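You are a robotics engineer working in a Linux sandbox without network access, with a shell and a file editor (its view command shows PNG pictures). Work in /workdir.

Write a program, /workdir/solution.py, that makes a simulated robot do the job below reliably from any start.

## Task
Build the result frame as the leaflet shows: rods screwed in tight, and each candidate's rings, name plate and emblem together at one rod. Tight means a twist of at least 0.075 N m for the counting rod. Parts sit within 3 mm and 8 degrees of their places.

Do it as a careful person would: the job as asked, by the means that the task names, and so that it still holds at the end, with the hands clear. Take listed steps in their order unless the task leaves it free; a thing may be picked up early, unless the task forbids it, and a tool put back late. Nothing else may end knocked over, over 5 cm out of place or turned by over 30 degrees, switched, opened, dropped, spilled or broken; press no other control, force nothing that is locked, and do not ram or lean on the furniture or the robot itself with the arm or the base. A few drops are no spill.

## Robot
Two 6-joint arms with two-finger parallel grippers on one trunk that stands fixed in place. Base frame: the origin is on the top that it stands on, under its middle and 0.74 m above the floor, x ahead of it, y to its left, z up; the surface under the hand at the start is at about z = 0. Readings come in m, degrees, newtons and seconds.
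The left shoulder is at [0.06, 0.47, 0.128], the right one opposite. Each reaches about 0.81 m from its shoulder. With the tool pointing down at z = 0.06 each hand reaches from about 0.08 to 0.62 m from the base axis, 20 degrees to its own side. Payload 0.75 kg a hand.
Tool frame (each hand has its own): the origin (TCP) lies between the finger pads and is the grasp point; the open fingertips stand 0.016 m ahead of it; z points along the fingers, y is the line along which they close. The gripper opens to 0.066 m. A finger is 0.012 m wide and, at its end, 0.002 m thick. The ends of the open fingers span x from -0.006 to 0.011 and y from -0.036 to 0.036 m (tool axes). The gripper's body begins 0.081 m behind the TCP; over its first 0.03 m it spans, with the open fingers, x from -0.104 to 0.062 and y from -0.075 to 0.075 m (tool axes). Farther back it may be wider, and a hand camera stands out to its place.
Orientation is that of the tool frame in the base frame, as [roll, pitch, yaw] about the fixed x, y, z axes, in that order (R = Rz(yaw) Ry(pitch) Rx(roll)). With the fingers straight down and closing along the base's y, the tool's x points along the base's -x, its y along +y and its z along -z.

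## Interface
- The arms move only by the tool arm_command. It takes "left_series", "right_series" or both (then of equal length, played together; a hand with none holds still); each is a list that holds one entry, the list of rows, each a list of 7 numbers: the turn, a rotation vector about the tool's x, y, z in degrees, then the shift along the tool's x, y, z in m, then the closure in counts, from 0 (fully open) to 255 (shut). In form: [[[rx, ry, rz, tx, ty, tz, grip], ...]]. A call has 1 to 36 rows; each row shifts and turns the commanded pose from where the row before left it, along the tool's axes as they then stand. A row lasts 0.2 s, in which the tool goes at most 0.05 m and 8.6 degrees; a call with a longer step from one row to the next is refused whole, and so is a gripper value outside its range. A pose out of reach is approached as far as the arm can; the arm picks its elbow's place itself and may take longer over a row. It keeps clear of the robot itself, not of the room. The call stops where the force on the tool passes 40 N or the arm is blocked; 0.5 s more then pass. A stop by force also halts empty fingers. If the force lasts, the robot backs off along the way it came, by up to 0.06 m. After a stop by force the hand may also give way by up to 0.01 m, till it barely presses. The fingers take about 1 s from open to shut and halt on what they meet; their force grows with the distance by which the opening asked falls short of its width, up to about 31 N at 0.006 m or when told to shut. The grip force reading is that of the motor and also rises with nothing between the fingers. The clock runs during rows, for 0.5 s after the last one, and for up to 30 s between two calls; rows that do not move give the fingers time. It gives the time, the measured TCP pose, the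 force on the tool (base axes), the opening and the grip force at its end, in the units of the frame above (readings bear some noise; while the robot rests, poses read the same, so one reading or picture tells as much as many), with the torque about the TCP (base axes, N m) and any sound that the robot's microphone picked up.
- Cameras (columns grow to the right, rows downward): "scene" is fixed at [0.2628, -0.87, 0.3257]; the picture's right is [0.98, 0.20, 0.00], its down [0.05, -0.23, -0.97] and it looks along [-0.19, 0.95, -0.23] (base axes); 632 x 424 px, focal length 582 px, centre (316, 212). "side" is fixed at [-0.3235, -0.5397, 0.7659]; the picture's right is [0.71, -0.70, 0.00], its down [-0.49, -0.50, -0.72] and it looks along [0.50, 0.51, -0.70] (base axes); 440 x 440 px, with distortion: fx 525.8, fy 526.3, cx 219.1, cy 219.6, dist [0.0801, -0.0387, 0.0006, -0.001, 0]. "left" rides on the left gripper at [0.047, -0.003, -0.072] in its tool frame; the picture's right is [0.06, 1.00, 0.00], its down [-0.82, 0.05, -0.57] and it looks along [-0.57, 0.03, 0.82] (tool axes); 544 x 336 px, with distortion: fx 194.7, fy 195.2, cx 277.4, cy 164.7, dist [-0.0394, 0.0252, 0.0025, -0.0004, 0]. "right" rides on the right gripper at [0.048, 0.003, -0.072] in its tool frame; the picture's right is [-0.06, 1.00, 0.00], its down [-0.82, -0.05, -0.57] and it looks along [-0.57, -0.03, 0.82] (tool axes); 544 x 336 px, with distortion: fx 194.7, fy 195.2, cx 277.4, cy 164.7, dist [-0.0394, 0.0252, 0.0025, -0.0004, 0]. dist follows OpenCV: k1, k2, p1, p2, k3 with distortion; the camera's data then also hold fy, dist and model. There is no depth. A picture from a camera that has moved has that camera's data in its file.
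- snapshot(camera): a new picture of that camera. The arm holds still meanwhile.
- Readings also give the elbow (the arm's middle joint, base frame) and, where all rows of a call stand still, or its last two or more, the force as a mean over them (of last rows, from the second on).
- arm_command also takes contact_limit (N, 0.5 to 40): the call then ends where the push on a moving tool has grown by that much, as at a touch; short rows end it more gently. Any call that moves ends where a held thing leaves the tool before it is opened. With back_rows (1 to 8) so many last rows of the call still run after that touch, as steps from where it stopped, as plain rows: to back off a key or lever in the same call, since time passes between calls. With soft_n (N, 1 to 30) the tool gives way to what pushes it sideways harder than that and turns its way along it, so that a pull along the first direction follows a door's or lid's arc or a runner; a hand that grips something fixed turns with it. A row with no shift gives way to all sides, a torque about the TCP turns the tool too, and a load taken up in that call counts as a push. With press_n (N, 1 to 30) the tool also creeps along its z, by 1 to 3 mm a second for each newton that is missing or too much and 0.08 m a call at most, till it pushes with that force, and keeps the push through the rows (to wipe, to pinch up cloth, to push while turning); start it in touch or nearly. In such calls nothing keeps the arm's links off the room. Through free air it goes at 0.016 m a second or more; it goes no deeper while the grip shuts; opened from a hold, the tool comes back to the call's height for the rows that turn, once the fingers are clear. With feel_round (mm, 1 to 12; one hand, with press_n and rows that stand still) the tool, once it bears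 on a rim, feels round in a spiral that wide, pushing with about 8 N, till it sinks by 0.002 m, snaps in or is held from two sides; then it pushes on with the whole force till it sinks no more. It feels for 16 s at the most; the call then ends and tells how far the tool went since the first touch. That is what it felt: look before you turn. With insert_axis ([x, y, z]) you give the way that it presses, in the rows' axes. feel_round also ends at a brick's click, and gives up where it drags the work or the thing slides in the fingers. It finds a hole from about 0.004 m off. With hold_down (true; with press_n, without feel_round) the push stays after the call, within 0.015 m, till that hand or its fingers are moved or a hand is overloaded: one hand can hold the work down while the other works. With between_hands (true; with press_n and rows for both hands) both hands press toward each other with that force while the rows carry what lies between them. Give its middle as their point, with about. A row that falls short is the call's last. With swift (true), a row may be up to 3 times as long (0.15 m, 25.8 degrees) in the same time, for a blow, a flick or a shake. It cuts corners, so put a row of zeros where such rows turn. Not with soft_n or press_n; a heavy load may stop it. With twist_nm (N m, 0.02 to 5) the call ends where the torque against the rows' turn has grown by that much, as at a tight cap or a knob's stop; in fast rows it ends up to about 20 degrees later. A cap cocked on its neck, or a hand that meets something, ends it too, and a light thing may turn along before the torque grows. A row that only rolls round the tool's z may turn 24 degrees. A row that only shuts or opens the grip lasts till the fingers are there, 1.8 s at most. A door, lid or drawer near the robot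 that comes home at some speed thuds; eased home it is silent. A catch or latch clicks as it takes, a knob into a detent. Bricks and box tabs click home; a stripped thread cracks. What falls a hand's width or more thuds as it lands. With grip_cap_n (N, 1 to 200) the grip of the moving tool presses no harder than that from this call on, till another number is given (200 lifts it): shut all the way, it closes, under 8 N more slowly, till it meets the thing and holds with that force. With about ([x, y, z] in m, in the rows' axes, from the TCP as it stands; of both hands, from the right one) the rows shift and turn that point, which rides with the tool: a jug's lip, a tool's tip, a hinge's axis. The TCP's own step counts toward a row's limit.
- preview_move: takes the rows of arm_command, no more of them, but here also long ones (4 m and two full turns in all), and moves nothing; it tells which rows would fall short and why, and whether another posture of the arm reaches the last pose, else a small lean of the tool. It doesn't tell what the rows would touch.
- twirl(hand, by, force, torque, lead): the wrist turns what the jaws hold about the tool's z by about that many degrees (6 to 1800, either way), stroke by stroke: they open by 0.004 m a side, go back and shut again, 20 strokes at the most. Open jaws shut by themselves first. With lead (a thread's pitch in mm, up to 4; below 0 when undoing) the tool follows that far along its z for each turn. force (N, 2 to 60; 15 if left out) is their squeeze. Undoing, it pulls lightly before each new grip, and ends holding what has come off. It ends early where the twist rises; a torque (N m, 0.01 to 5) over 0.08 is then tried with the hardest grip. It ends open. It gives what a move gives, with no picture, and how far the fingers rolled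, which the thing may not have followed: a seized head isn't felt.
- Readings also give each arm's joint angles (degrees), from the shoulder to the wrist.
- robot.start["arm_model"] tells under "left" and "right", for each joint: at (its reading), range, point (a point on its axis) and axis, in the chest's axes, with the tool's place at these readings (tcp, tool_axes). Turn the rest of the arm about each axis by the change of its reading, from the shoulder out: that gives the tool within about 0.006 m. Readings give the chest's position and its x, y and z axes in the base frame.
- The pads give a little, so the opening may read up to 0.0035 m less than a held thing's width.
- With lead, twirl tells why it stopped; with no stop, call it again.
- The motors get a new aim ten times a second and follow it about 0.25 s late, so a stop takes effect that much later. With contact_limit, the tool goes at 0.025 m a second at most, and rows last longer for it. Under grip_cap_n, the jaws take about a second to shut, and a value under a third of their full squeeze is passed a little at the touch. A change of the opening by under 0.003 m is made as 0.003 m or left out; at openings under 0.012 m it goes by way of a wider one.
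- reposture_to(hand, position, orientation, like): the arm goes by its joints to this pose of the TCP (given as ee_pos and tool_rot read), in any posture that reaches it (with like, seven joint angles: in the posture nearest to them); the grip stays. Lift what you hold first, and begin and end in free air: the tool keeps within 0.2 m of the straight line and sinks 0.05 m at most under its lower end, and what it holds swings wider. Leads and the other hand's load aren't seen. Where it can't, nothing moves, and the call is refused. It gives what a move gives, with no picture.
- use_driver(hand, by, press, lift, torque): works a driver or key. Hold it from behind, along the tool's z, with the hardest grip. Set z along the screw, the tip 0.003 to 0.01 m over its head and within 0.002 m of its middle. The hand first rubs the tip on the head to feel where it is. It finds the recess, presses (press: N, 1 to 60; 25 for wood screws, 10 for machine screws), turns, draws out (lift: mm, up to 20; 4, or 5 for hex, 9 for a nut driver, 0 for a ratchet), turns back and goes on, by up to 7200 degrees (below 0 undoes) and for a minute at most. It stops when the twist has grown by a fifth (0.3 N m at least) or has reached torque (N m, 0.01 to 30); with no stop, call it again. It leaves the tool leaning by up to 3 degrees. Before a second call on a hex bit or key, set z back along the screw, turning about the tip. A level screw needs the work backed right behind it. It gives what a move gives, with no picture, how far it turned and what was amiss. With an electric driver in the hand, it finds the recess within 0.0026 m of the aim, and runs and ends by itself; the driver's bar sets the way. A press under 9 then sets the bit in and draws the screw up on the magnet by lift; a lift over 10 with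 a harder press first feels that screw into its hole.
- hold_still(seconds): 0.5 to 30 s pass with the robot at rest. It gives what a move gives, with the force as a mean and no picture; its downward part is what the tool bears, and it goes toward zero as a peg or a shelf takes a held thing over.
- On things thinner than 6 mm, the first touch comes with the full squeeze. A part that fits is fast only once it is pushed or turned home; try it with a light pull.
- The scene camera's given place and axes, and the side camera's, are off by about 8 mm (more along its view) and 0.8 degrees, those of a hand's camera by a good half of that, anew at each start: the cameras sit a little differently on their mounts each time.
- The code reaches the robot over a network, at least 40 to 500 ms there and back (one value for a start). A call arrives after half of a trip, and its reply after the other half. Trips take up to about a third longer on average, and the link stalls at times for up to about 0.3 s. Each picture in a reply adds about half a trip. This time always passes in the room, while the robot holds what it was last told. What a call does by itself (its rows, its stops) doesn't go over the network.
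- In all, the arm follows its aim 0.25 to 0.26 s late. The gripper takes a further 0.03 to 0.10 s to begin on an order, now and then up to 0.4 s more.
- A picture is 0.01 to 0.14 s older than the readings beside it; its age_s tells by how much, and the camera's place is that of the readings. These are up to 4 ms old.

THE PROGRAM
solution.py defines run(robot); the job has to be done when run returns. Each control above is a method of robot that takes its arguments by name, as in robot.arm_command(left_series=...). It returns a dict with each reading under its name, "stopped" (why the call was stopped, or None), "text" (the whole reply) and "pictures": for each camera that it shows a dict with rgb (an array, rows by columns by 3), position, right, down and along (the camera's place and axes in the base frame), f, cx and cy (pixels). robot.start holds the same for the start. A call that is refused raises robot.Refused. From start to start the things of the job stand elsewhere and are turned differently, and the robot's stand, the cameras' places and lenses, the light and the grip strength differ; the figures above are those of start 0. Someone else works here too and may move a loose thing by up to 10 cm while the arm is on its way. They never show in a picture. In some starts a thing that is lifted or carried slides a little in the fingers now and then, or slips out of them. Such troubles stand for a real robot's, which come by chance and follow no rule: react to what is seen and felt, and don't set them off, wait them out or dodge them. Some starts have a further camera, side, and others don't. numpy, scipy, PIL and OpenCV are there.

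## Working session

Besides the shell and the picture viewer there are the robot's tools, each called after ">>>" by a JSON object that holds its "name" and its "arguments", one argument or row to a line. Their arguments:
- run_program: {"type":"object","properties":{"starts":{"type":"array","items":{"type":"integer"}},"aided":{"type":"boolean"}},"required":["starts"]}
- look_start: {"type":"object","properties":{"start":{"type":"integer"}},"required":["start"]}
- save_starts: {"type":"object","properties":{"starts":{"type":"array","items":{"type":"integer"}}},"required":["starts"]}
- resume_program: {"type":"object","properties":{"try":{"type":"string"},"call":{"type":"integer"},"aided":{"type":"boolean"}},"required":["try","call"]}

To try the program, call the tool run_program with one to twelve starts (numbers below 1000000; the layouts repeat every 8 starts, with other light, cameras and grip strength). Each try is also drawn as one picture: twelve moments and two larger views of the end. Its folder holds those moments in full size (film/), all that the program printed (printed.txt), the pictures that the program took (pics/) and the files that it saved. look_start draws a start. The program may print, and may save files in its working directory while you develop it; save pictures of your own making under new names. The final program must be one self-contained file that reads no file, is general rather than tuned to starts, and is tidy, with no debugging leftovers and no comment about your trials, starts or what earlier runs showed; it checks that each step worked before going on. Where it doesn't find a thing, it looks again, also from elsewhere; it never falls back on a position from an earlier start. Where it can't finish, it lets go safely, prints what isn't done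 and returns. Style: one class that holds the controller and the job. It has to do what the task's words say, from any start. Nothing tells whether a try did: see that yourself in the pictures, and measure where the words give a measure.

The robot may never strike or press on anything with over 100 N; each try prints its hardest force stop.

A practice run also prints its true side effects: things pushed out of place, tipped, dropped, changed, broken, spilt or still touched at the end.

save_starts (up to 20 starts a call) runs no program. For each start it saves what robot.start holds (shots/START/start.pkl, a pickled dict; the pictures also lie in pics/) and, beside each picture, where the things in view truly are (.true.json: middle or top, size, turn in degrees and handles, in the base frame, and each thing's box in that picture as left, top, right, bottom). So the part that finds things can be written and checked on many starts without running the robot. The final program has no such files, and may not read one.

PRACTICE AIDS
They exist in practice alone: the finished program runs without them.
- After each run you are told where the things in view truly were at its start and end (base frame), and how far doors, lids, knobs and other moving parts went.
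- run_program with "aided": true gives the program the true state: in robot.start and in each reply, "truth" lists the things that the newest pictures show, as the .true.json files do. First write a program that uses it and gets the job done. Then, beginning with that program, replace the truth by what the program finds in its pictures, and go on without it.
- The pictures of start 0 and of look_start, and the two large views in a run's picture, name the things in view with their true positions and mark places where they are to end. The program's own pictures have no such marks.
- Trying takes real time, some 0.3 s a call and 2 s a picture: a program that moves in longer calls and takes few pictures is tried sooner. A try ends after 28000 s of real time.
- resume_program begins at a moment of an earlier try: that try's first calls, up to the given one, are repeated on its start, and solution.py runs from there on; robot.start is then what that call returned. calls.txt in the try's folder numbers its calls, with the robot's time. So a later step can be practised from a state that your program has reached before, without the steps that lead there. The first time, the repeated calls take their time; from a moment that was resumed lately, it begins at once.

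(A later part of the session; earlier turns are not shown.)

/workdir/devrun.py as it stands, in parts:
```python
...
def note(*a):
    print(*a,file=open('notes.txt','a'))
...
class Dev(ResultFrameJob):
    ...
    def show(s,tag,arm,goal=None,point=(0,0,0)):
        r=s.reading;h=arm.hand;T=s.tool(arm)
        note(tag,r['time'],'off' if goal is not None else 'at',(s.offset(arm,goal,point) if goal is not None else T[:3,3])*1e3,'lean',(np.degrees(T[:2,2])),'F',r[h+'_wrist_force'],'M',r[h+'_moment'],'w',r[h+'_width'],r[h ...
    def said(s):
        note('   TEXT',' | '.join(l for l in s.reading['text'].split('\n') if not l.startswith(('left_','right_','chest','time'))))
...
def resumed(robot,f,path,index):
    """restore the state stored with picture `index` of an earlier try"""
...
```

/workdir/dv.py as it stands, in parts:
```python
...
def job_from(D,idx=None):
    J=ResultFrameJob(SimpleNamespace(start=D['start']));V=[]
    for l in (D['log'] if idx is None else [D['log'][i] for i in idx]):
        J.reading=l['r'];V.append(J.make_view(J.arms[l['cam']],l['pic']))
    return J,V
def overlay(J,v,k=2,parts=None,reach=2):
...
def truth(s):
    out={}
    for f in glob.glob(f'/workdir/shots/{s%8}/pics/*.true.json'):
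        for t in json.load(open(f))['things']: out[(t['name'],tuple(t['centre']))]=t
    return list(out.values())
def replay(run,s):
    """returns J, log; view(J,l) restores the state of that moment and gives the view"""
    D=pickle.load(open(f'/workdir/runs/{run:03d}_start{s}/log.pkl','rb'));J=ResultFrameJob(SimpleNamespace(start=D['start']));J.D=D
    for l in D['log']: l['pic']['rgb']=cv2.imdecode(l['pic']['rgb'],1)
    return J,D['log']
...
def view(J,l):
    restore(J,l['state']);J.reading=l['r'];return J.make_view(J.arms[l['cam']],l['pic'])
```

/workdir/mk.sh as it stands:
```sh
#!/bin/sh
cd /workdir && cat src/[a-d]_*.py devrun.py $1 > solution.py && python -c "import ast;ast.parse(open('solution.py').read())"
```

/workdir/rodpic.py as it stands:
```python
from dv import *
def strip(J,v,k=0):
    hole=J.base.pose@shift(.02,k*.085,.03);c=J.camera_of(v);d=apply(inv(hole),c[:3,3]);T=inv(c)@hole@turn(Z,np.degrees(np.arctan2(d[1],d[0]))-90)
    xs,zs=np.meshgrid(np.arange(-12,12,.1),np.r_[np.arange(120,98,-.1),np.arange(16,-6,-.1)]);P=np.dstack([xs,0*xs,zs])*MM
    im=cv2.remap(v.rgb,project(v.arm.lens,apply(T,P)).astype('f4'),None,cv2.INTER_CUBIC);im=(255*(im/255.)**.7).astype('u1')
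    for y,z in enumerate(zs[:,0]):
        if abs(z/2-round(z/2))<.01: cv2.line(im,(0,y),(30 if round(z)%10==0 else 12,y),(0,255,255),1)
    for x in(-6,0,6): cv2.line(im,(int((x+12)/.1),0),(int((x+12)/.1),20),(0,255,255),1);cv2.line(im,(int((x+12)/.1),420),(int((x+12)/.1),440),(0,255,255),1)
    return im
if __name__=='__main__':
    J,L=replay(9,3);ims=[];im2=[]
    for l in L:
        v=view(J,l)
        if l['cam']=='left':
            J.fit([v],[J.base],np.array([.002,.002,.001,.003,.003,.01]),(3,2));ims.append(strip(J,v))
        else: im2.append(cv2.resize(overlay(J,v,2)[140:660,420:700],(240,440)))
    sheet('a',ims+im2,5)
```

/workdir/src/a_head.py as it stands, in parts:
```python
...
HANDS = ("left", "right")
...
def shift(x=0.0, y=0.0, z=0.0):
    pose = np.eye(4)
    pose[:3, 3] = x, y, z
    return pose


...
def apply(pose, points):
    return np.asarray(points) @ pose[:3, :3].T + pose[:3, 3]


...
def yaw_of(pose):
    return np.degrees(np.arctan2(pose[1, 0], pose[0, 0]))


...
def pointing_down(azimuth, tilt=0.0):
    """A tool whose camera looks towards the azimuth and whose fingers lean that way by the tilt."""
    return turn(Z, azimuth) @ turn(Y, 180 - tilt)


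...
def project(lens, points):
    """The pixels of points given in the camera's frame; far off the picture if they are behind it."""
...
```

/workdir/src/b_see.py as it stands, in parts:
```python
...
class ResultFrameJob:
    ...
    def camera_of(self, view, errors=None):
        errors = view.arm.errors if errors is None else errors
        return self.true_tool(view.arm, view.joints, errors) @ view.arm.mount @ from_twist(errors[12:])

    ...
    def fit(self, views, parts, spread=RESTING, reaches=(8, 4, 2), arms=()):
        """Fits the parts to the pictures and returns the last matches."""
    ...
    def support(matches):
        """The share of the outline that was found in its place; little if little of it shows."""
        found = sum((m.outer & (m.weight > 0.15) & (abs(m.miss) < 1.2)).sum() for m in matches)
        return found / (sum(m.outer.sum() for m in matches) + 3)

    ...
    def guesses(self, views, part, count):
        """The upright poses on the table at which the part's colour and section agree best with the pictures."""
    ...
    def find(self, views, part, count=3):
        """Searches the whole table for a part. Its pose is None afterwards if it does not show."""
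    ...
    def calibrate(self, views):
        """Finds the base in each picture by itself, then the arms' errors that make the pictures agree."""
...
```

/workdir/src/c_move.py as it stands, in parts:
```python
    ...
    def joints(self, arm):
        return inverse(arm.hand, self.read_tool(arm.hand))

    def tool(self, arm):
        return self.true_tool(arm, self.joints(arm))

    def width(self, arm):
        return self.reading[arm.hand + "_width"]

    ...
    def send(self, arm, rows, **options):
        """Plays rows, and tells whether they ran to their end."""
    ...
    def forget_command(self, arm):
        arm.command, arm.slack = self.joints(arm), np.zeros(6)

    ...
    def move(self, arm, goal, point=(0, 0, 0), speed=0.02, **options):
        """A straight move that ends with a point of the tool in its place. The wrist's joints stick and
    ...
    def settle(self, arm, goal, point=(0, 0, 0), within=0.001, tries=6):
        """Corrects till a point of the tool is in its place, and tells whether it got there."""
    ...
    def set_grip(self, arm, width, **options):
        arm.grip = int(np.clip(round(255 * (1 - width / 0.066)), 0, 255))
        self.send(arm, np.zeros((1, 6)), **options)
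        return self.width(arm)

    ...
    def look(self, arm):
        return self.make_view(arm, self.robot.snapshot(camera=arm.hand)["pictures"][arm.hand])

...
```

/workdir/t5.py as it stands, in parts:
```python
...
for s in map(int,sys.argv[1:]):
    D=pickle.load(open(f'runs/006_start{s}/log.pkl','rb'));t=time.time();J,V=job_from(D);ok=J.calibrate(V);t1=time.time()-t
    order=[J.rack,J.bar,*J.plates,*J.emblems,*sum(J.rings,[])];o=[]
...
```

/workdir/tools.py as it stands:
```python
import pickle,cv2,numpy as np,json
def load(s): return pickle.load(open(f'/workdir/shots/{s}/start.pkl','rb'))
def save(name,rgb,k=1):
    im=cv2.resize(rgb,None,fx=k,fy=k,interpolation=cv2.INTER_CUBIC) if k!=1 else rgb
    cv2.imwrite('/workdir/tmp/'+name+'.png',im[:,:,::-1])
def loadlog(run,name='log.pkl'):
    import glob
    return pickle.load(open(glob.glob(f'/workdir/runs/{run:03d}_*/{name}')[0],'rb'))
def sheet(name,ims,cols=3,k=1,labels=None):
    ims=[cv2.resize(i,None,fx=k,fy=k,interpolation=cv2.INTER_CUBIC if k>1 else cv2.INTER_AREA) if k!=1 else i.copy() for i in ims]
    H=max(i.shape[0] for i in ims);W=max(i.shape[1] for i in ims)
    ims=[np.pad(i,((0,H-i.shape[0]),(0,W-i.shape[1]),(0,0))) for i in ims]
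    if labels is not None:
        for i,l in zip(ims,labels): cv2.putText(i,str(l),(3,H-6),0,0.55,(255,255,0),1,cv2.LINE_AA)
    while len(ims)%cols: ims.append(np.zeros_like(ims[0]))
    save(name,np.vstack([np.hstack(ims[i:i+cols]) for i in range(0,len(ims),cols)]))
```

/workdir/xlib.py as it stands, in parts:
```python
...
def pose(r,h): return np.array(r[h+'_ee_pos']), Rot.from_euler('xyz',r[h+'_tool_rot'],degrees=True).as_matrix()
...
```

```bash
cd /workdir && cat runs/011_start3/notes.txt; tail -5 runs/011_start3/calls.txt; cat runs/011_start3/printed.txt; ls runs/011_start3
```

```text
centred 223.4 off [-0.38 -0.01 -0.12] lean [-0.2  -0.12] F [2.1, 12.7, 0.5] M [0.04, 0.05, -0.06] w 0.0255 0.1 
[ 78.3   34.09  61.52  -0.92  83.99 -23.3 ]
free back -0.10/-0.09/82.4 -0.41/-0.12/82.4 [1.2, 7.1, -0.7] 0.0255 -143.1330406717411
   TEXT right joints allow a turn about the tool's z of: [310.0, -30.0]
shut 0.42/0.08/82.6 0.42/0.10/82.7 0.49/0.09/82.7 0.71/0.13/82.8 0.55/0.10/82.8 0.48/0.13/82.6 0.41/0.09/82.6 0.60/0.09/82.6 0.48/0.10/82.6 0.42/0.07/82.3 0.43/0.14/82.3 0.39/0.08/82.5 0.43/0.12/82.5 0.26/0.14/82.4 0.54/0.10/82.4 0.23/0.12/82.3 0.54/0.10/82.2 0.43/0.11/82.2 [-0.1, -5.9, -0.4] 0.0107 126.02697686487556
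   TEXT right joints allow a turn about the tool's z of: [40.0, -300.0]
free back -0.05/-0.05/83.6 0.04/-0.08/83.7 -0.07/-0.08/83.8 [1.6, 10.2, 0.2] 0.0216 -143.47261324450633
   TEXT right joints allow a turn about the tool's z of: [310.0, -30.0]
shut 0.54/0.08/83.8 0.56/0.08/83.6 0.61/0.11/83.8 0.36/0.14/83.9 0.16/0.12/83.6 0.16/0.10/83.6 0.47/0.12/83.7 0.21/0.11/83.4 0.27/0.06/83.4 0.31/0.07/83.4 0.29/0.07/83.6 0.68/0.10/83.5 0.62/0.10/83.2 0.47/0.10/83.4 0.40/0.11/83.4 0.49/0.11/83.2 0.37/0.08/83.3 0.60/0.09/83.3 [0.4, 2.9, -1.9] 0.0107 125.85751735549317
   TEXT right joints allow a turn about the tool's z of: [40.0, -300.0]
free back -0.24/-0.02/84.0 -0.41/-0.12/84.4 -0.25/-0.10/84.3 [2.0, 10.4, 0.6] 0.0216 -143.29450180547087
   TEXT right joints allow a turn about the tool's z of: [310.0, -30.0]
shut 0.56/0.14/84.2 0.27/0.11/84.2 0.28/0.10/84.2 0.57/0.13/84.1 0.09/0.11/84.3 0.36/0.09/84.2 0.34/0.06/84.2 0.56/0.08/84.1 0.19/0.07/84.0 0.35/0.10/84.0 0.34/0.11/84.0 0.45/0.10/83.9 0.11/0.02/83.9 0.34/0.08/83.9 0.16/0.06/83.9 0.44/0.06/83.9 0.17/0.06/84.0 0.65/0.09/84.0 [0.1, -5.8, -4.0] 0.0107 125.79869596126366
   TEXT right joints allow a turn about the tool's z of: [40.0, -300.0]
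free back -0.56/-0.06/84.5 -0.19/-0.12/84.5 -0.42/-0.10/85.0 [-0.3, 3.0, -0.6] 0.0216 -143.12568086161207
   TEXT right joints allow a turn about the tool's z of: [310.0, -30.0]
shut 0.21/0.08/85.1 0.62/0.07/85.1 0.31/0.08/85.1 0.30/0.10/85.1 0.14/0.08/85.1 0.26/0.09/85.1 0.25/0.09/85.0 0.22/0.07/85.0 0.36/0.08/84.8 0.28/0.08/84.7 0.17/0.09/84.7 0.34/0.09/84.6 0.23/0.08/84.6 0.25/0.10/84.6 0.37/0.04/84.6 0.70/0.10/84.6 0.78/0.12/84.6 0.59/0.23/84.6 [-0.4, -4.6, 0.5] 0.0105 125.86688439798978
   TEXT right joints allow a turn about the tool's z of: [40.0, -300.0]
free back -0.22/-0.09/86.4 -0.34/-0.05/85.8 -0.33/-0.06/85.8 [0.6, 1.9, -2.6] 0.0225 -143.2172763952255
   TEXT right joints allow a turn about the tool's z of: [310.0, -30.0]
more 0.48/0.08/85.8 0.39/0.06/85.9 0.60/0.07/85.8 0.50/0.05/85.8 0.40/0.09/85.7 [2.8, 9.9, 2.1] 0.0225 -133.9494619950063
   TEXT right joints allow a turn about the tool's z of: [300.0, -40.0]
open 358.4 off [ 2.99 -0.82  2.68] lean [-0.2   0.41] F [2.8, 10.1, 1.9] M [-0.06, 0.1, 0.05] w 0.0225 0.0 
cpu 0.7 sim 358.4
255 357.3 s snapshot
256 357.5 s snapshot
257 358.4 s arm_command
258 358.6 s snapshot
259 358.8 s snapshot
calls.txt
film
film.png
log.pkl
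notes.txt
pics
printed.txt
solution.py
```

```bash
cd /workdir && cat > tmp/p.py <<'EOF'
import sys;sys.path.insert(0,'/workdir')
from rodpic import *
J,L=replay(11,3);ims=[];im2=[]
for l in L:
    v=view(J,l)
    if l['cam']=='left':
        J.fit([v],[J.base],np.array([.004,.004,.001,.003,.003,.03]),(8,5,3,2));ims.append(strip(J,v));print(J.base.pose[:3,3],yaw_of(J.base.pose))
sheet('a',ims,7)
EOF
python tmp/p.py; cat > x4.py <<'EOF'
def exp(J):
    a=J.arms['right'];L=J.arms['left'];rod=J.rods[0]
    rod.holder=a.load=None
    v=J.look(L);J.fit([v,J.look(a)],[J.base])
    hole=J.base.pose@shift(.02,0,.03)
    def roll(d,n,tag,stop=None):
        o=[];hit=False
        for i in range(n):
            k=int(abs(d)/20)+1;J.send(a,[[0,0,d/k,0,0,0]]*k+[[0]*6]*2);a.command=a.command+np.eye(6)[5]*d;r=J.reading
            o.append(f"{(a.command-J.joints(a))[5]:.2f}/{r['right_moment'][2]:.2f}/{(J.tool(a)[2,3]-.03)*1e3:.1f}"+(' '+r['stopped'] if r['stopped'] else '')+(' '+str(r.get('sound')) if r.get('sound') else ''))
            if stop and r['right_moment'][2]>stop: hit=True;break
        note(tag,' '.join(o),r['right_wrist_force'],r['right_width'],J.joints(a)[5]);J.said();return hit
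    seat=hole@shift(0,0,.083)@pointing_down(90)
    J.set_grip(a,.026);J.move(a,seat);J.settle(a,seat,within=.0006);J.show('centred',a,seat);note(J.joints(a))
    J.set_grip(a,0);roll(3,25,'shut',.5);J.look(L)
    roll(3,25,'shut',1.5);J.look(L)
    roll(15,6,'shut',2.5);J.look(L)
    J.set_grip(a,.022);J.show('open',a,seat);J.look(L);J.look(a)
def run(robot): resumed(robot,exp,'011_start3',None)
EOF
./mk.sh x4.py
```

```text
[0.157 0.027 0.002] 5.531728987079125
[0.157 0.028 0.002] 5.55557004121782
[0.157 0.028 0.002] 5.581029722537886
[0.157 0.028 0.002] 5.527390078345703
[0.158 0.028 0.001] 5.6081622530132575
[0.157 0.028 0.001] 5.536236917905264
[0.157 0.028 0.001] 5.530228626847452
```

>>> {"name": "resume_program", "arguments": {
  "try": "runs/011_start3",
  "call": 259
}}

```text
start 3: the program ran to its end; ended at 444 s after 73 calls; force stops 0; side effects: none; picture: runs/012_start3/film.png
truly, at the start (base frame, m): frame base middle [0.151, 0.031, 0.019], turned -83.0 degrees; vote ring middle [0.273, 0.214, 0.008], turned -107.0 degrees; vote ring middle [0.303, 0.297, 0.008], turned -77.0 degrees; vote ring middle [0.319, 0.367, 0.008], turned -86.0 degrees; vote ring middle [0.259, 0.473, 0.008], turned -100.0 degrees; vote ring middle [0.176, 0.217, 0.008], turned -80.0 degrees; name plate middle [0.04, -0.189, 0.015], turned -126.0 degrees; star emblem middle [0.106, -0.205, 0.032], turned -103.0 degrees; vote ring middle [0.225, 0.295, 0.008], turned -118.0 degrees; vote ring middle [0.217, 0.386, 0.008], turned -78.0 degrees; vote ring middle [0.03, 0.092, 0.008], turned -55.0 degrees; name plate middle [0.051, -0.282, 0.015], turned -53.0 degrees; tree emblem middle [0.16, -0.25, 0.031], turned -121.0 degrees; vote ring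 middle [-0.005, 0.171, 0.008], turned -87.0 degrees; vote ring middle [-0.001, 0.28, 0.008], turned -113.0 degrees; name plate middle [-0.011, -0.261, 0.015], turned -86.0 degrees
truly, at the end (base frame, m): frame base middle [0.155, 0.014, 0.019], turned -88.0 degrees; vote ring middle [0.273, 0.214, 0.008], turned -107.0 degrees; vote ring middle [0.303, 0.297, 0.008], turned -77.0 degrees; vote ring middle [0.319, 0.367, 0.008], turned -86.0 degrees; vote ring middle [0.259, 0.473, 0.008], turned -100.0 degrees; vote ring middle [0.176, 0.217, 0.008], turned -80.0 degrees; name plate middle [0.04, -0.189, 0.015], turned -126.0 degrees; star emblem middle [0.106, -0.205, 0.032], turned -103.0 degrees; vote ring middle [0.225, 0.295, 0.008], turned -118.0 degrees; vote ring middle [0.217, 0.386, 0.008], turned -78.0 degrees; vote ring middle [0.03, 0.092, 0.008], turned -55.0 degrees; name plate middle [0.051, -0.282, 0.015], turned -53.0 degrees; tree emblem middle [0.16, -0.25, 0.031], turned -121.0 degrees; vote ring middle [-0.005, 0.171, 0.008], turned -87.0 degrees; vote ring middle [-0.001, 0.28, 0.008], turned -113.0 degrees; name plate middle [-0.011, -0.261, 0.015], turned -86.0 degrees
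```

```bash
cd /workdir && cat runs/012_start3/notes.txt
```

```text
centred 371.8 off [-0.15 -0.25 -0.32] lean [-0.26  0.27] F [3.9, 12.0, 1.0] M [-0.07, 0.05, -0.02] w 0.0255 0.1 
[ 77.87  33.24  63.03  -0.77  82.98 -22.63]
shut 0.11/0.16/82.6 0.09/0.17/82.6 0.19/0.11/82.6 0.41/0.19/82.6 0.31/0.21/82.6 0.43/0.19/82.6 0.47/0.14/82.6 0.10/0.12/82.7 0.33/0.16/82.6 0.10/0.16/82.6 0.11/0.18/82.6 0.50/0.21/82.6 0.18/0.19/82.6 0.21/0.15/82.6 0.16/0.09/82.6 0.24/0.15/82.6 0.01/0.11/82.6 0.22/0.19/82.7 -0.05/0.20/82.7 0.38/0.24/82.7 -0.11/0.20/82.7 -0.01/0.11/82.5 0.19/0.14/82.5 0.05/0.11/82.5 0.25/0.19/82.5 [0.1, -1.8, -1.1] 0.0107 52.02515871475052
   TEXT right joints allow a turn about the tool's z of: [120.0, -220.0]
shut 0.15/0.17/82.6 0.30/0.18/82.6 0.12/0.18/82.6 -0.03/0.11/82.5 0.04/0.11/82.5 0.16/0.14/82.9 0.31/0.17/82.9 0.35/0.11/82.8 0.26/0.14/82.8 -0.22/0.05/83.0 0.06/0.07/83.2 0.05/0.12/83.2 0.08/0.08/83.1 0.33/0.15/83.1 0.08/0.09/83.2 -0.15/0.14/83.2 0.09/0.08/83.6 0.06/0.11/83.7 0.24/0.16/83.7 0.08/0.20/83.5 -0.06/0.18/83.8 -0.08/0.18/83.9 -0.11/0.15/83.7 -0.17/0.13/83.9 0.20/0.12/84.2 [-0.3, 2.5, -1.1] 0.0052 127.07301577953683
   TEXT right joints allow a turn about the tool's z of: [40.0, -300.0]
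shut 0.21/0.17/84.1 0.42/0.21/84.0 -0.03/0.21/84.8 13.84/0.49/84.8 28.80/0.65/84.8 43.83/0.64/84.6 [5.0, 11.5, -2.6] 0.0023 173.43964226890742
   TEXT right hand out of reach, approached as far as the arm can: row 1 (row 1: joint 6 at its end (1 is at the shoulder); short by 0.001 m and 15.0 degrees) | right joints allow a turn about the tool's z of: [0.0, -350.0]
open 443.5 off [ 2.62 -1.56  1.6 ] lean [-0.5   0.34] F [2.0, -0.3, -1.7] M [0.04, -0.09, 0.66] w 0.0224 0.0 
cpu 0.6 sim 443.5
```

View /workdir/tmp/a.png

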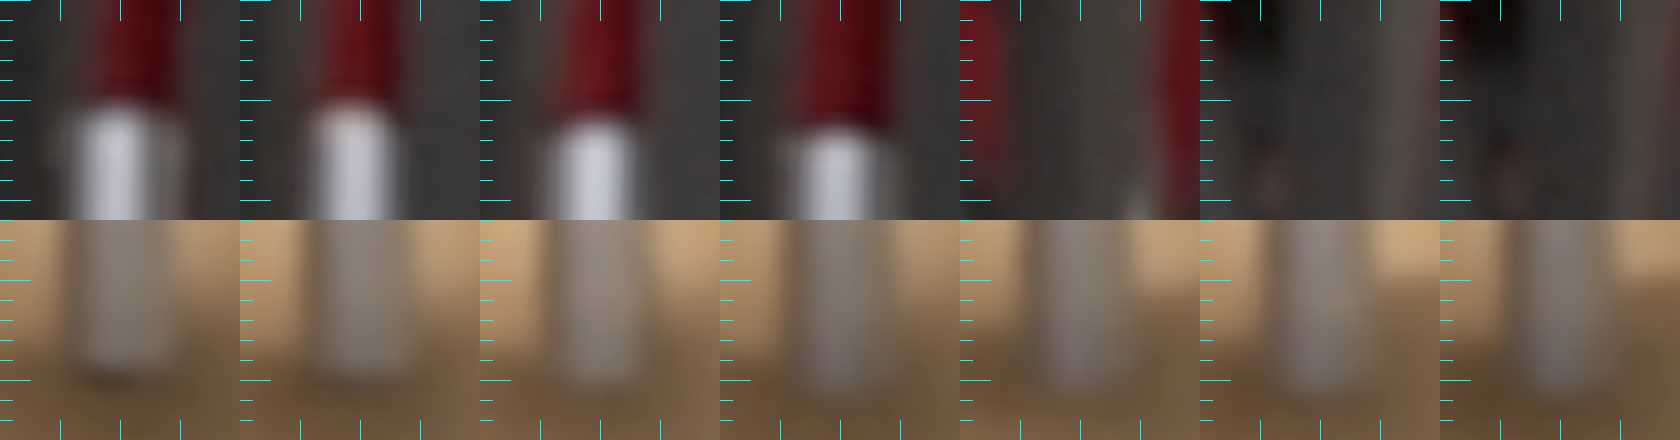

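```bash
cd /workdir && python - <<'EOF'
import json,glob
for f in sorted(glob.glob('shots/3/pics/*.true.json')): print(f,[t['name'] for t in json.load(open(f))['things']][-5:])
EOF
cat > x4.py <<'EOF'
def exp(J):
    a=J.arms['right'];L=J.arms['left'];rod=J.rods[0]
    rod.holder=a.load=None
    def centre():
        J.set_grip(a,.024);J.fit([J.look(L)],[J.base]);hole=J.base.pose@shift(.02,0,.03);seat=hole@shift(0,0,.080)@pointing_down(90)
        J.move(a,seat);J.settle(a,seat,within=.0006);note('   base',J.base.pose[:2,3]*1e3,yaw_of(J.base.pose))
    def tw(t,step,n):
        q=J.joints(a)[5];ok=J.send(a,[[0,0,step,0,0,0]]*n,twist_nm=t);r=J.reading
        if ok: a.command=a.command+np.eye(6)[5]*step*n
        note('twist',t,step,'turned',round(J.joints(a)[5]-q,1),r['right_moment'][2],r['right_width'],r['stopped'],r['time'])
    centre()
    for t in(.02,.04,.06): tw(t,2,12)
    for t in(.02,.04,.06): tw(t,-20,3);tw(t,20,3)
    J.said()
    for t,step,n in((.06,2,12),(.09,2,12),(.12,2,12),(.16,2,12),(.09,12,3),(.12,12,3),(.16,12,3),(.2,12,3)):
        centre();J.set_grip(a,0);tw(t,step,n)
    J.said()
    for t in (.1,.2):
        centre();J.reading=J.robot.twirl(hand='right',by=60,force=60,torque=t,lead=1);J.show('twirl',a);J.said();J.forget_command(a)
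    centre()
def run(robot): resumed(robot,exp,'011_start3',None)
EOF
./mk.sh x4.py
```

```text
shots/3/pics/000_left.true.json ['name plate', 'tree emblem', 'vote ring', 'vote ring', 'name plate']
shots/3/pics/000_right.true.json ['name plate', 'tree emblem', 'vote ring', 'vote ring', 'name plate']
shots/3/pics/000_scene.true.json ['name plate', 'tree emblem', 'vote ring', 'vote ring', 'name plate']
shots/3/pics/000_side.true.json ['name plate', 'tree emblem', 'vote ring', 'vote ring', 'name plate']
```

>>> {"name": "resume_program", "arguments": {
  "try": "runs/011_start3",
  "call": 259,
  "aided": true
}}

```text
start 3: the program ran to its end; ended at 546 s after 113 calls; force stops 0; side effects: none; picture: runs/013_start3/film.png
truly, at the start (base frame, m): frame base middle [0.151, 0.031, 0.019], turned -83.0 degrees; vote ring middle [0.273, 0.214, 0.008], turned -107.0 degrees; vote ring middle [0.303, 0.297, 0.008], turned -77.0 degrees; vote ring middle [0.319, 0.367, 0.008], turned -86.0 degrees; vote ring middle [0.259, 0.473, 0.008], turned -100.0 degrees; vote ring middle [0.176, 0.217, 0.008], turned -80.0 degrees; name plate middle [0.04, -0.189, 0.015], turned -126.0 degrees; star emblem middle [0.106, -0.205, 0.032], turned -103.0 degrees; vote ring middle [0.225, 0.295, 0.008], turned -118.0 degrees; vote ring middle [0.217, 0.386, 0.008], turned -78.0 degrees; vote ring middle [0.03, 0.092, 0.008], turned -55.0 degrees; name plate middle [0.051, -0.282, 0.015], turned -53.0 degrees; tree emblem middle [0.16, -0.25, 0.031], turned -121.0 degrees; vote ring middle [-0.005, 0.171, 0.008], turned -87.0 degrees; vote ring middle [-0.001, 0.28, 0.008], turned -113.0 degrees; name plate middle [-0.011, -0.261, 0.015], turned -86.0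 degrees
truly, at the end (base frame, m): frame base middle [0.154, 0.028, 0.019], turned -84.0 degrees; vote ring middle [0.273, 0.214, 0.008], turned -107.0 degrees; vote ring middle [0.303, 0.297, 0.008], turned -77.0 degrees; vote ring middle [0.319, 0.367, 0.008], turned -86.0 degrees; vote ring middle [0.259, 0.473, 0.008], turned -100.0 degrees; vote ring middle [0.176, 0.217, 0.008], turned -80.0 degrees; name plate middle [0.04, -0.189, 0.015], turned -126.0 degrees; star emblem middle [0.106, -0.205, 0.032], turned -103.0 degrees; vote ring middle [0.225, 0.295, 0.008], turned -118.0 degrees; vote ring middle [0.217, 0.386, 0.008], turned -78.0 degrees; vote ring middle [0.03, 0.092, 0.008], turned -55.0 degrees; name plate middle [0.051, -0.282, 0.015], turned -53.0 degrees; tree emblem middle [0.16, -0.25, 0.031], turned -121.0 degrees; vote ring middle [-0.005, 0.171, 0.008], turned -87.0 degrees; vote ring middle [-0.001, 0.28, 0.008], turned -113.0 degrees; name plate middle [-0.011, -0.261, 0.015], turned -86.0 degrees
```

```bash
cd /workdir && cat runs/013_start3/notes.txt; python - <<'EOF'
import pickle
D=pickle.load(open('runs/013_start3/log.pkl','rb'))
r=D['log'][-1]['r'];print(r.keys());print(r.get('truth') and [t['name'] for t in r['truth']])
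EOF
```

```text
   base [156.86  25.76] 5.742018881877512
twist 0.02 2 turned 23.9 0.09 0.0225 None 372.7
twist 0.04 2 turned 23.9 0.09 0.0225 None 375.8
twist 0.06 2 turned 24.2 0.08 0.0225 None 378.8
twist 0.02 -20 turned -59.1 -0.11 0.0225 None 380.5
twist 0.02 20 turned 59.1 0.06 0.0225 None 382.1
twist 0.04 -20 turned -59.3 -0.06 0.0225 None 383.8
twist 0.04 20 turned 59.3 0.1 0.0225 None 385.6
twist 0.06 -20 turned -59.1 -0.06 0.0225 None 387.3
twist 0.06 20 turned 58.9 0.06 0.0225 None 388.9
   TEXT right joints allow a turn about the tool's z of: [120.0, -220.0]
   base [156.91  25.66] 5.717403026969958
twist 0.06 2 turned 23.3 0.06 0.0086 None 401.4
   base [156.96  25.8 ] 5.768786218930589
twist 0.09 2 turned 23.5 0.17 0.0101 None 416.1
   base [156.92  25.78] 5.771908056020417
twist 0.12 2 turned 23.3 0.17 0.009 None 430.8
   base [156.9   25.76] 5.730149934596534
twist 0.16 2 turned 23.6 0.15 0.0103 None 444.6
   base [156.93  25.79] 5.825428511296698
twist 0.09 12 turned 35.3 0.16 0.0087 None 455.9
   base [156.91  25.73] 5.782213780332148
twist 0.12 12 turned 35.4 0.14 0.0088 None 467.2
   base [156.89  25.69] 5.7647858283559
twist 0.16 12 turned 35.2 0.16 0.0087 None 474.3
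   base [156.85  25.76] 5.690558640373103
twist 0.2 12 turned 35.5 0.15 0.0088 None 485.0
   TEXT right joints allow a turn about the tool's z of: [160.0, -180.0]
   base [156.8   25.74] 5.700013802695066
twirl 510.0 at [174.84  27.55 106.09] lean [-0.89  1.26] F [-2.1, -8.7, -1.4] M [-0.07, 0.05, 0.02] w 0.0182 0.1 the twist at the wrist rose to the torque asked for
   TEXT fingers rolled: 49.0 | strokes: 2 | stopped: the twist at the wrist rose to the torque asked for
   base [156.98  25.72] 5.711356466793401
twirl 536.3 at [168.42  26.52 107.7 ] lean [-0.35 -1.21] F [-0.2, -0.8, 1.2] M [0.13, 0.01, -0.01] w 0.006 33.2 the grip shut on nothing
   TEXT fingers rolled: 58.0 | strokes: 1 | stopped: the grip shut on nothing
   base [157.29  25.87] 5.8859501451556895
cpu 1.0 sim 546.4
dict_keys(['stopped', 'time', 'left_ee_pos', 'left_tool_rot', 'left_wrist_force', 'left_mean force', 'left_moment', 'left_width', 'left_grasp_force', 'left_joint angles', 'left_elbow', 'right_ee_pos', 'right_tool_rot', 'right_wrist_force', 'right_mean force', 'right_moment', 'right_width', 'right_grasp_force', 'right_joint angles', 'right_elbow', "right joints allow a turn about the tool's z of", 'chest position', 'chest axes', 'truth'])
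['frame base', 'vote ring', 'vote ring', 'vote ring', 'vote ring', 'vote ring', 'name plate', 'star emblem', 'vote ring', 'vote ring', 'vote ring', 'name plate', 'tree emblem', 'vote ring', 'vote ring', 'name plate']
```

```bash
cd /workdir && cat > x4.py <<'EOF'
def exp(J):
    a=J.arms['right'];L=J.arms['left'];rod=J.rods[0]
    rod.holder=a.load=None
    def centre(z=.083,x=0,az=90,look=False):
        J.set_grip(a,.024,grip_cap_n=200)
        if look: J.fit([J.look(L),J.look(a)],[J.base]);note('   base',J.base.pose[:2,3]*1e3,yaw_of(J.base.pose))
        hole=J.base.pose@shift(.02,0,.03);seat=hole@shift(0,0,z)@pointing_down(az)@shift(x)
        J.move(a,seat);J.settle(a,seat,within=.0006)
    def meas(tag,d=7,n=3,k=8):
        o=[];al=[]
        for i in range(n):
            J.send(a,[[0,0,d/2,0,0,0]]*2);a.command=a.command+np.eye(6)[5]*d;m=[J.reading['right_moment'][2]]
            for j in range(k-1): J.reading=J.robot.hold_still(seconds=.5);m.append(J.reading['right_moment'][2])
            o.append(f"{np.mean(m):.3f}({np.std(m):.3f},{J.width(a)*1e3:.1f})");al.append(m)
        note(tag,' '.join(o) if n>1 else '','mean %.3f'%np.mean(al),'first/last',np.mean(al,0)[:2].mean().round(3),np.mean(al,0)[-3:].mean().round(3),J.reading['right_grasp_force'],J.reading['right_wrist_force'])
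    centre(look=True);meas('free')
    centre();J.set_grip(a,0);meas('z83')
    centre();J.set_grip(a,0,grip_cap_n=15);meas('z83 cap15')
    centre(.105);J.set_grip(a,0);meas('z105')
    centre(.060,look=True);J.set_grip(a,0);meas('z60')
    centre(.040);J.set_grip(a,0);meas('z40')
    centre(.083,.003,look=True);J.set_grip(a,0);meas('x+3')
    centre(.083,-.003);J.set_grip(a,0);meas('x-3')
    centre(look=True);meas('free back',-7)
    centre();J.set_grip(a,0);meas('undo',-4,12,5)
def run(robot): resumed(robot,exp,'011_start3',None)
EOF
./mk.sh x4.py
```

```text
(no output)
```

>>> {"name": "resume_program", "arguments": {
  "try": "runs/011_start3",
  "call": 259
}}

```text
start 3: the program ran to its end; ended at 743 s after 349 calls; force stops 0; side effects: rf rod0 is still touched; picture: runs/014_start3/film.png
truly, at the start (base frame, m): frame base middle [0.151, 0.031, 0.019], turned -83.0 degrees; vote ring middle [0.273, 0.214, 0.008], turned -107.0 degrees; vote ring middle [0.303, 0.297, 0.008], turned -77.0 degrees; vote ring middle [0.319, 0.367, 0.008], turned -86.0 degrees; vote ring middle [0.259, 0.473, 0.008], turned -100.0 degrees; vote ring middle [0.176, 0.217, 0.008], turned -80.0 degrees; name plate middle [0.04, -0.189, 0.015], turned -126.0 degrees; star emblem middle [0.106, -0.205, 0.032], turned -103.0 degrees; vote ring middle [0.225, 0.295, 0.008], turned -118.0 degrees; vote ring middle [0.217, 0.386, 0.008], turned -78.0 degrees; vote ring middle [0.03, 0.092, 0.008], turned -55.0 degrees; name plate middle [0.051, -0.282, 0.015], turned -53.0 degrees; tree emblem middle [0.16, -0.25, 0.031], turned -121.0 degrees; vote ring middle [-0.005, 0.171, 0.008], turned -87.0 degrees; vote ring middle [-0.001, 0.28, 0.008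], turned -113.0 degrees; name plate middle [-0.011, -0.261, 0.015], turned -86.0 degrees
truly, at the end (base frame, m): frame base middle [0.153, 0.028, 0.019], turned -84.0 degrees; vote ring middle [0.273, 0.214, 0.008], turned -107.0 degrees; vote ring middle [0.303, 0.297, 0.008], turned -77.0 degrees; vote ring middle [0.319, 0.367, 0.008], turned -86.0 degrees; vote ring middle [0.259, 0.473, 0.008], turned -100.0 degrees; vote ring middle [0.176, 0.217, 0.008], turned -80.0 degrees; name plate middle [0.04, -0.189, 0.015], turned -126.0 degrees; star emblem middle [0.106, -0.205, 0.032], turned -103.0 degrees; vote ring middle [0.225, 0.295, 0.008], turned -118.0 degrees; vote ring middle [0.217, 0.386, 0.008], turned -78.0 degrees; vote ring middle [0.03, 0.092, 0.008], turned -55.0 degrees; name plate middle [0.051, -0.282, 0.015], turned -53.0 degrees; tree emblem middle [0.16, -0.25, 0.031], turned -121.0 degrees; vote ring middle [-0.005, 0.171, 0.008], turned -87.0 degrees; vote ring middle [-0.001, 0.28, 0.008], turned -113.0 degrees; name plate middle [-0.011, -0.261, 0.015], turned -86.0 degrees
```

```bash
cd /workdir && cat runs/014_start3/notes.txt
```

```text
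   base [157.38  29.73] 5.429787602580465
free 0.080(0.019,22.5) 0.066(0.015,22.5) -0.004(0.018,22.5) mean 0.048 first/last 0.057 0.051 0.1 [-2.4, -11.4, -2.2]
z83 0.113(0.031,10.7) 0.189(0.028,10.4) 0.128(0.034,10.5) mean 0.143 first/last 0.185 0.119 33.2 [1.9, 6.0, -0.5]
z83 cap15 0.106(0.017,10.9) 0.128(0.017,10.8) 0.094(0.023,10.8) mean 0.109 first/last 0.123 0.099 16.4 [0.7, 3.1, 0.0]
z105 0.130(0.027,10.7) 0.159(0.034,10.5) 0.103(0.023,10.5) mean 0.130 first/last 0.165 0.114 32.6 [3.5, 9.3, 7.9]
   base [157.71  26.21] 5.688856690149562
z60 0.146(0.041,10.7) 0.095(0.058,10.4) 0.087(0.042,10.1) mean 0.110 first/last 0.177 0.072 32.9 [0.9, 4.7, 1.0]
z40 0.166(0.015,10.7) 0.193(0.031,10.5) 0.105(0.032,10.5) mean 0.155 first/last 0.178 0.142 33.1 [-1.7, -2.2, 0.4]
   base [157.78  25.87] 5.795400309606395
x+3 0.089(0.031,8.8) 0.121(0.017,8.5) 0.108(0.024,8.2) mean 0.106 first/last 0.13 0.094 33.2 [-1.3, -3.2, 5.1]
x-3 0.139(0.024,10.7) 0.173(0.034,10.4) 0.137(0.026,10.5) mean 0.150 first/last 0.187 0.133 32.8 [0.0, -1.8, 1.9]
   base [157.67  25.87] 5.660921112481514
free back -0.072(0.017,24.4) -0.076(0.018,24.4) -0.073(0.018,24.4) mean -0.074 first/last -0.07 -0.079 0.1 [-1.3, 0.2, -2.7]
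undo -0.106(0.028,8.5) -0.078(0.010,8.1) -0.052(0.021,7.4) -0.082(0.024,7.2) -0.062(0.046,6.0) -0.066(0.036,5.7) -0.134(0.032,5.5) -0.116(0.043,5.3) -0.194(0.048,5.1) -0.132(0.019,4.8) -0.126(0.022,4.6) -0.166(0.020,4.2) mean -0.110 first/last -0.134 -0.093 32.3 [3.0, 0.1, 0.4]
cpu 1.1 sim 743.0
```

```bash
cd /workdir
cat > tmp/p.py <<'EOF'
import pickle,glob,numpy as np,sys
sys.path.insert(0,'/workdir')
from dv import *
for f in sorted(glob.glob('/workdir/runs/00[789]*/log.pkl')+glob.glob('/workdir/runs/01*/log.pkl')):
    D=pickle.load(open(f,'rb'));T=[t for t in D.get('trace',[]) if t[8]]
    if len(T)<12: continue
    print(f[14:24],len(T))
    for h in HANDS:
        R=[t for t in T if t[0]==h][1:]
        if len(R)<7: continue
        o=[]
        for j in range(6):
            # command - joints after the move against the lead that was used
            y=np.array([(t[5]-t[7])[j] for t in R]);x=np.array([t[6][j] for t in R]);big=np.array([abs(t[4]-t[1])[j]>1 for t in R])
            e=np.array([(t[7]-t[4])[j] for t in R]);d=np.array([(t[6]-t[3])[j] for t in R])
            k=(e*d).sum()/max((d*d).sum(),1e-9)
            o.append(f'{k:+.2f}|{e[big].std() if big.any() else 0:.2f}|{e[~big].std() if (~big).any() else 0:.2f}')
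        print('  ',h,len(R),' '.join(o))
EOF
python tmp/p.py
```

```text
008_start0 32
   left 8 +0.67|0.47|0.00 +0.09|0.24|0.00 -0.37|0.35|0.00 -0.15|0.55|0.00 -2.09|0.33|0.00 +0.31|0.34|0.00
   right 22 +0.06|0.22|0.09 -0.01|0.20|0.32 -0.24|0.38|0.32 +0.20|0.43|0.14 +0.13|0.26|0.22 -0.29|0.30|0.12
008_start3 33
   left 8 +0.35|0.37|0.00 +0.17|0.33|0.00 -0.15|0.23|0.00 -2.23|0.65|0.00 -0.45|0.19|0.00 +0.81|0.54|0.00
   right 23 -0.12|0.28|0.05 +0.00|0.33|0.21 -0.21|0.49|0.18 -0.48|0.41|0.11 -0.01|0.40|0.31 -0.03|0.25|0.12
009_start3 18
   right 17 -0.46|0.00|0.07 -0.00|0.00|0.13 +0.08|0.00|0.20 -3.13|0.00|0.14 +5.13|0.00|0.24 -0.38|0.16|0.11
013_start3 61
   right 60 -0.09|0.00|0.09 -0.04|0.00|0.17 +0.12|0.00|0.26 -1.97|0.00|0.10 -1.18|0.12|0.25 -0.79|0.36|0.15
014_start3 46
   right 45 -0.14|0.00|0.07 -0.02|0.08|0.18 +0.09|0.29|0.31 +0.00|0.00|0.10 +0.46|0.16|0.29 -0.85|0.30|0.14
```

```bash
cd /workdir && cat > t8.py <<'EOF'
from dv import *
ims=[]
for s in map(int,sys.argv[1:]):
    D=pickle.load(open(f'runs/006_start{s}/log.pkl','rb'));J,V=job_from(D);ok=J.calibrate(V)
    for p in [J.rack,J.bar,*J.plates]: J.find(V,p)
    o=[]
    for p in J.emblems:
        for g in J.guesses(V,p,3):
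            p.pose=g;su=J.support(J.fit(V,[p]));o.append(f'{p.kind} {g[:2,3].round(3)} {yaw_of(g):.0f}->{yaw_of(p.pose):.0f} {su:.2f}')
        J.find(V,p)
    t=[t for t in truth(s) if 'star' in t['name']][0]
    print(s,t['centre'][:2],round((t['yaw']+90+90)%180-90),[x for x in o if 'star' in x or float(x[-4:])>.45])
    p=J.emblems[0]
    if p.pose is None: p.pose=J.guesses(V,p,1)[0];J.fit(V,[p])
    for v in V:
        c=project(v.arm.lens,apply(inv(J.camera_of(v)),apply(p.pose,[0,0,.03])))
        if (c>40).all() and (c<v.arm.lens.size-40).all() and v.arm.hand=='right':
            x,y=c.astype(int);ims.append(overlay(J,v,3,[p])[3*y-120:3*y+120,3*x-120:3*x+120])
sheet('a',ims,6)
EOF
python t8.py 0 1 3
```

```text
0 [0.154, -0.224] 12 ['star [ 0.16  -0.224] -90->-77 0.38', 'star [0.307 0.223] 54->45 0.26', 'star [0.307 0.289] 54->52 0.31', 'tree [ 0.091 -0.26 ] 6->-1 0.98', 'book [ 0.232 -0.347] -30->-29 0.94']
1 [0.182, -0.208] 12 ['star [ 0.178 -0.209] -90->-78 0.40', 'star [0.277 0.274] -42->-34 0.30', 'star [0.292 0.196] 54->53 0.29', 'tree [ 0.055 -0.263] 18->12 0.97', 'book [ 0.103 -0.338] 42->32 0.95']
3 [0.106, -0.205] -13 ['star [ 0.109 -0.203] -18->-13 0.96', 'star [0.298 0.298] 78->62 0.27', 'star [0.274 0.208] 78->82 0.24', 'tree [ 0.163 -0.248] -30->-31 0.97', 'book [ 0.169 -0.356] -6->-11 0.92']
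```

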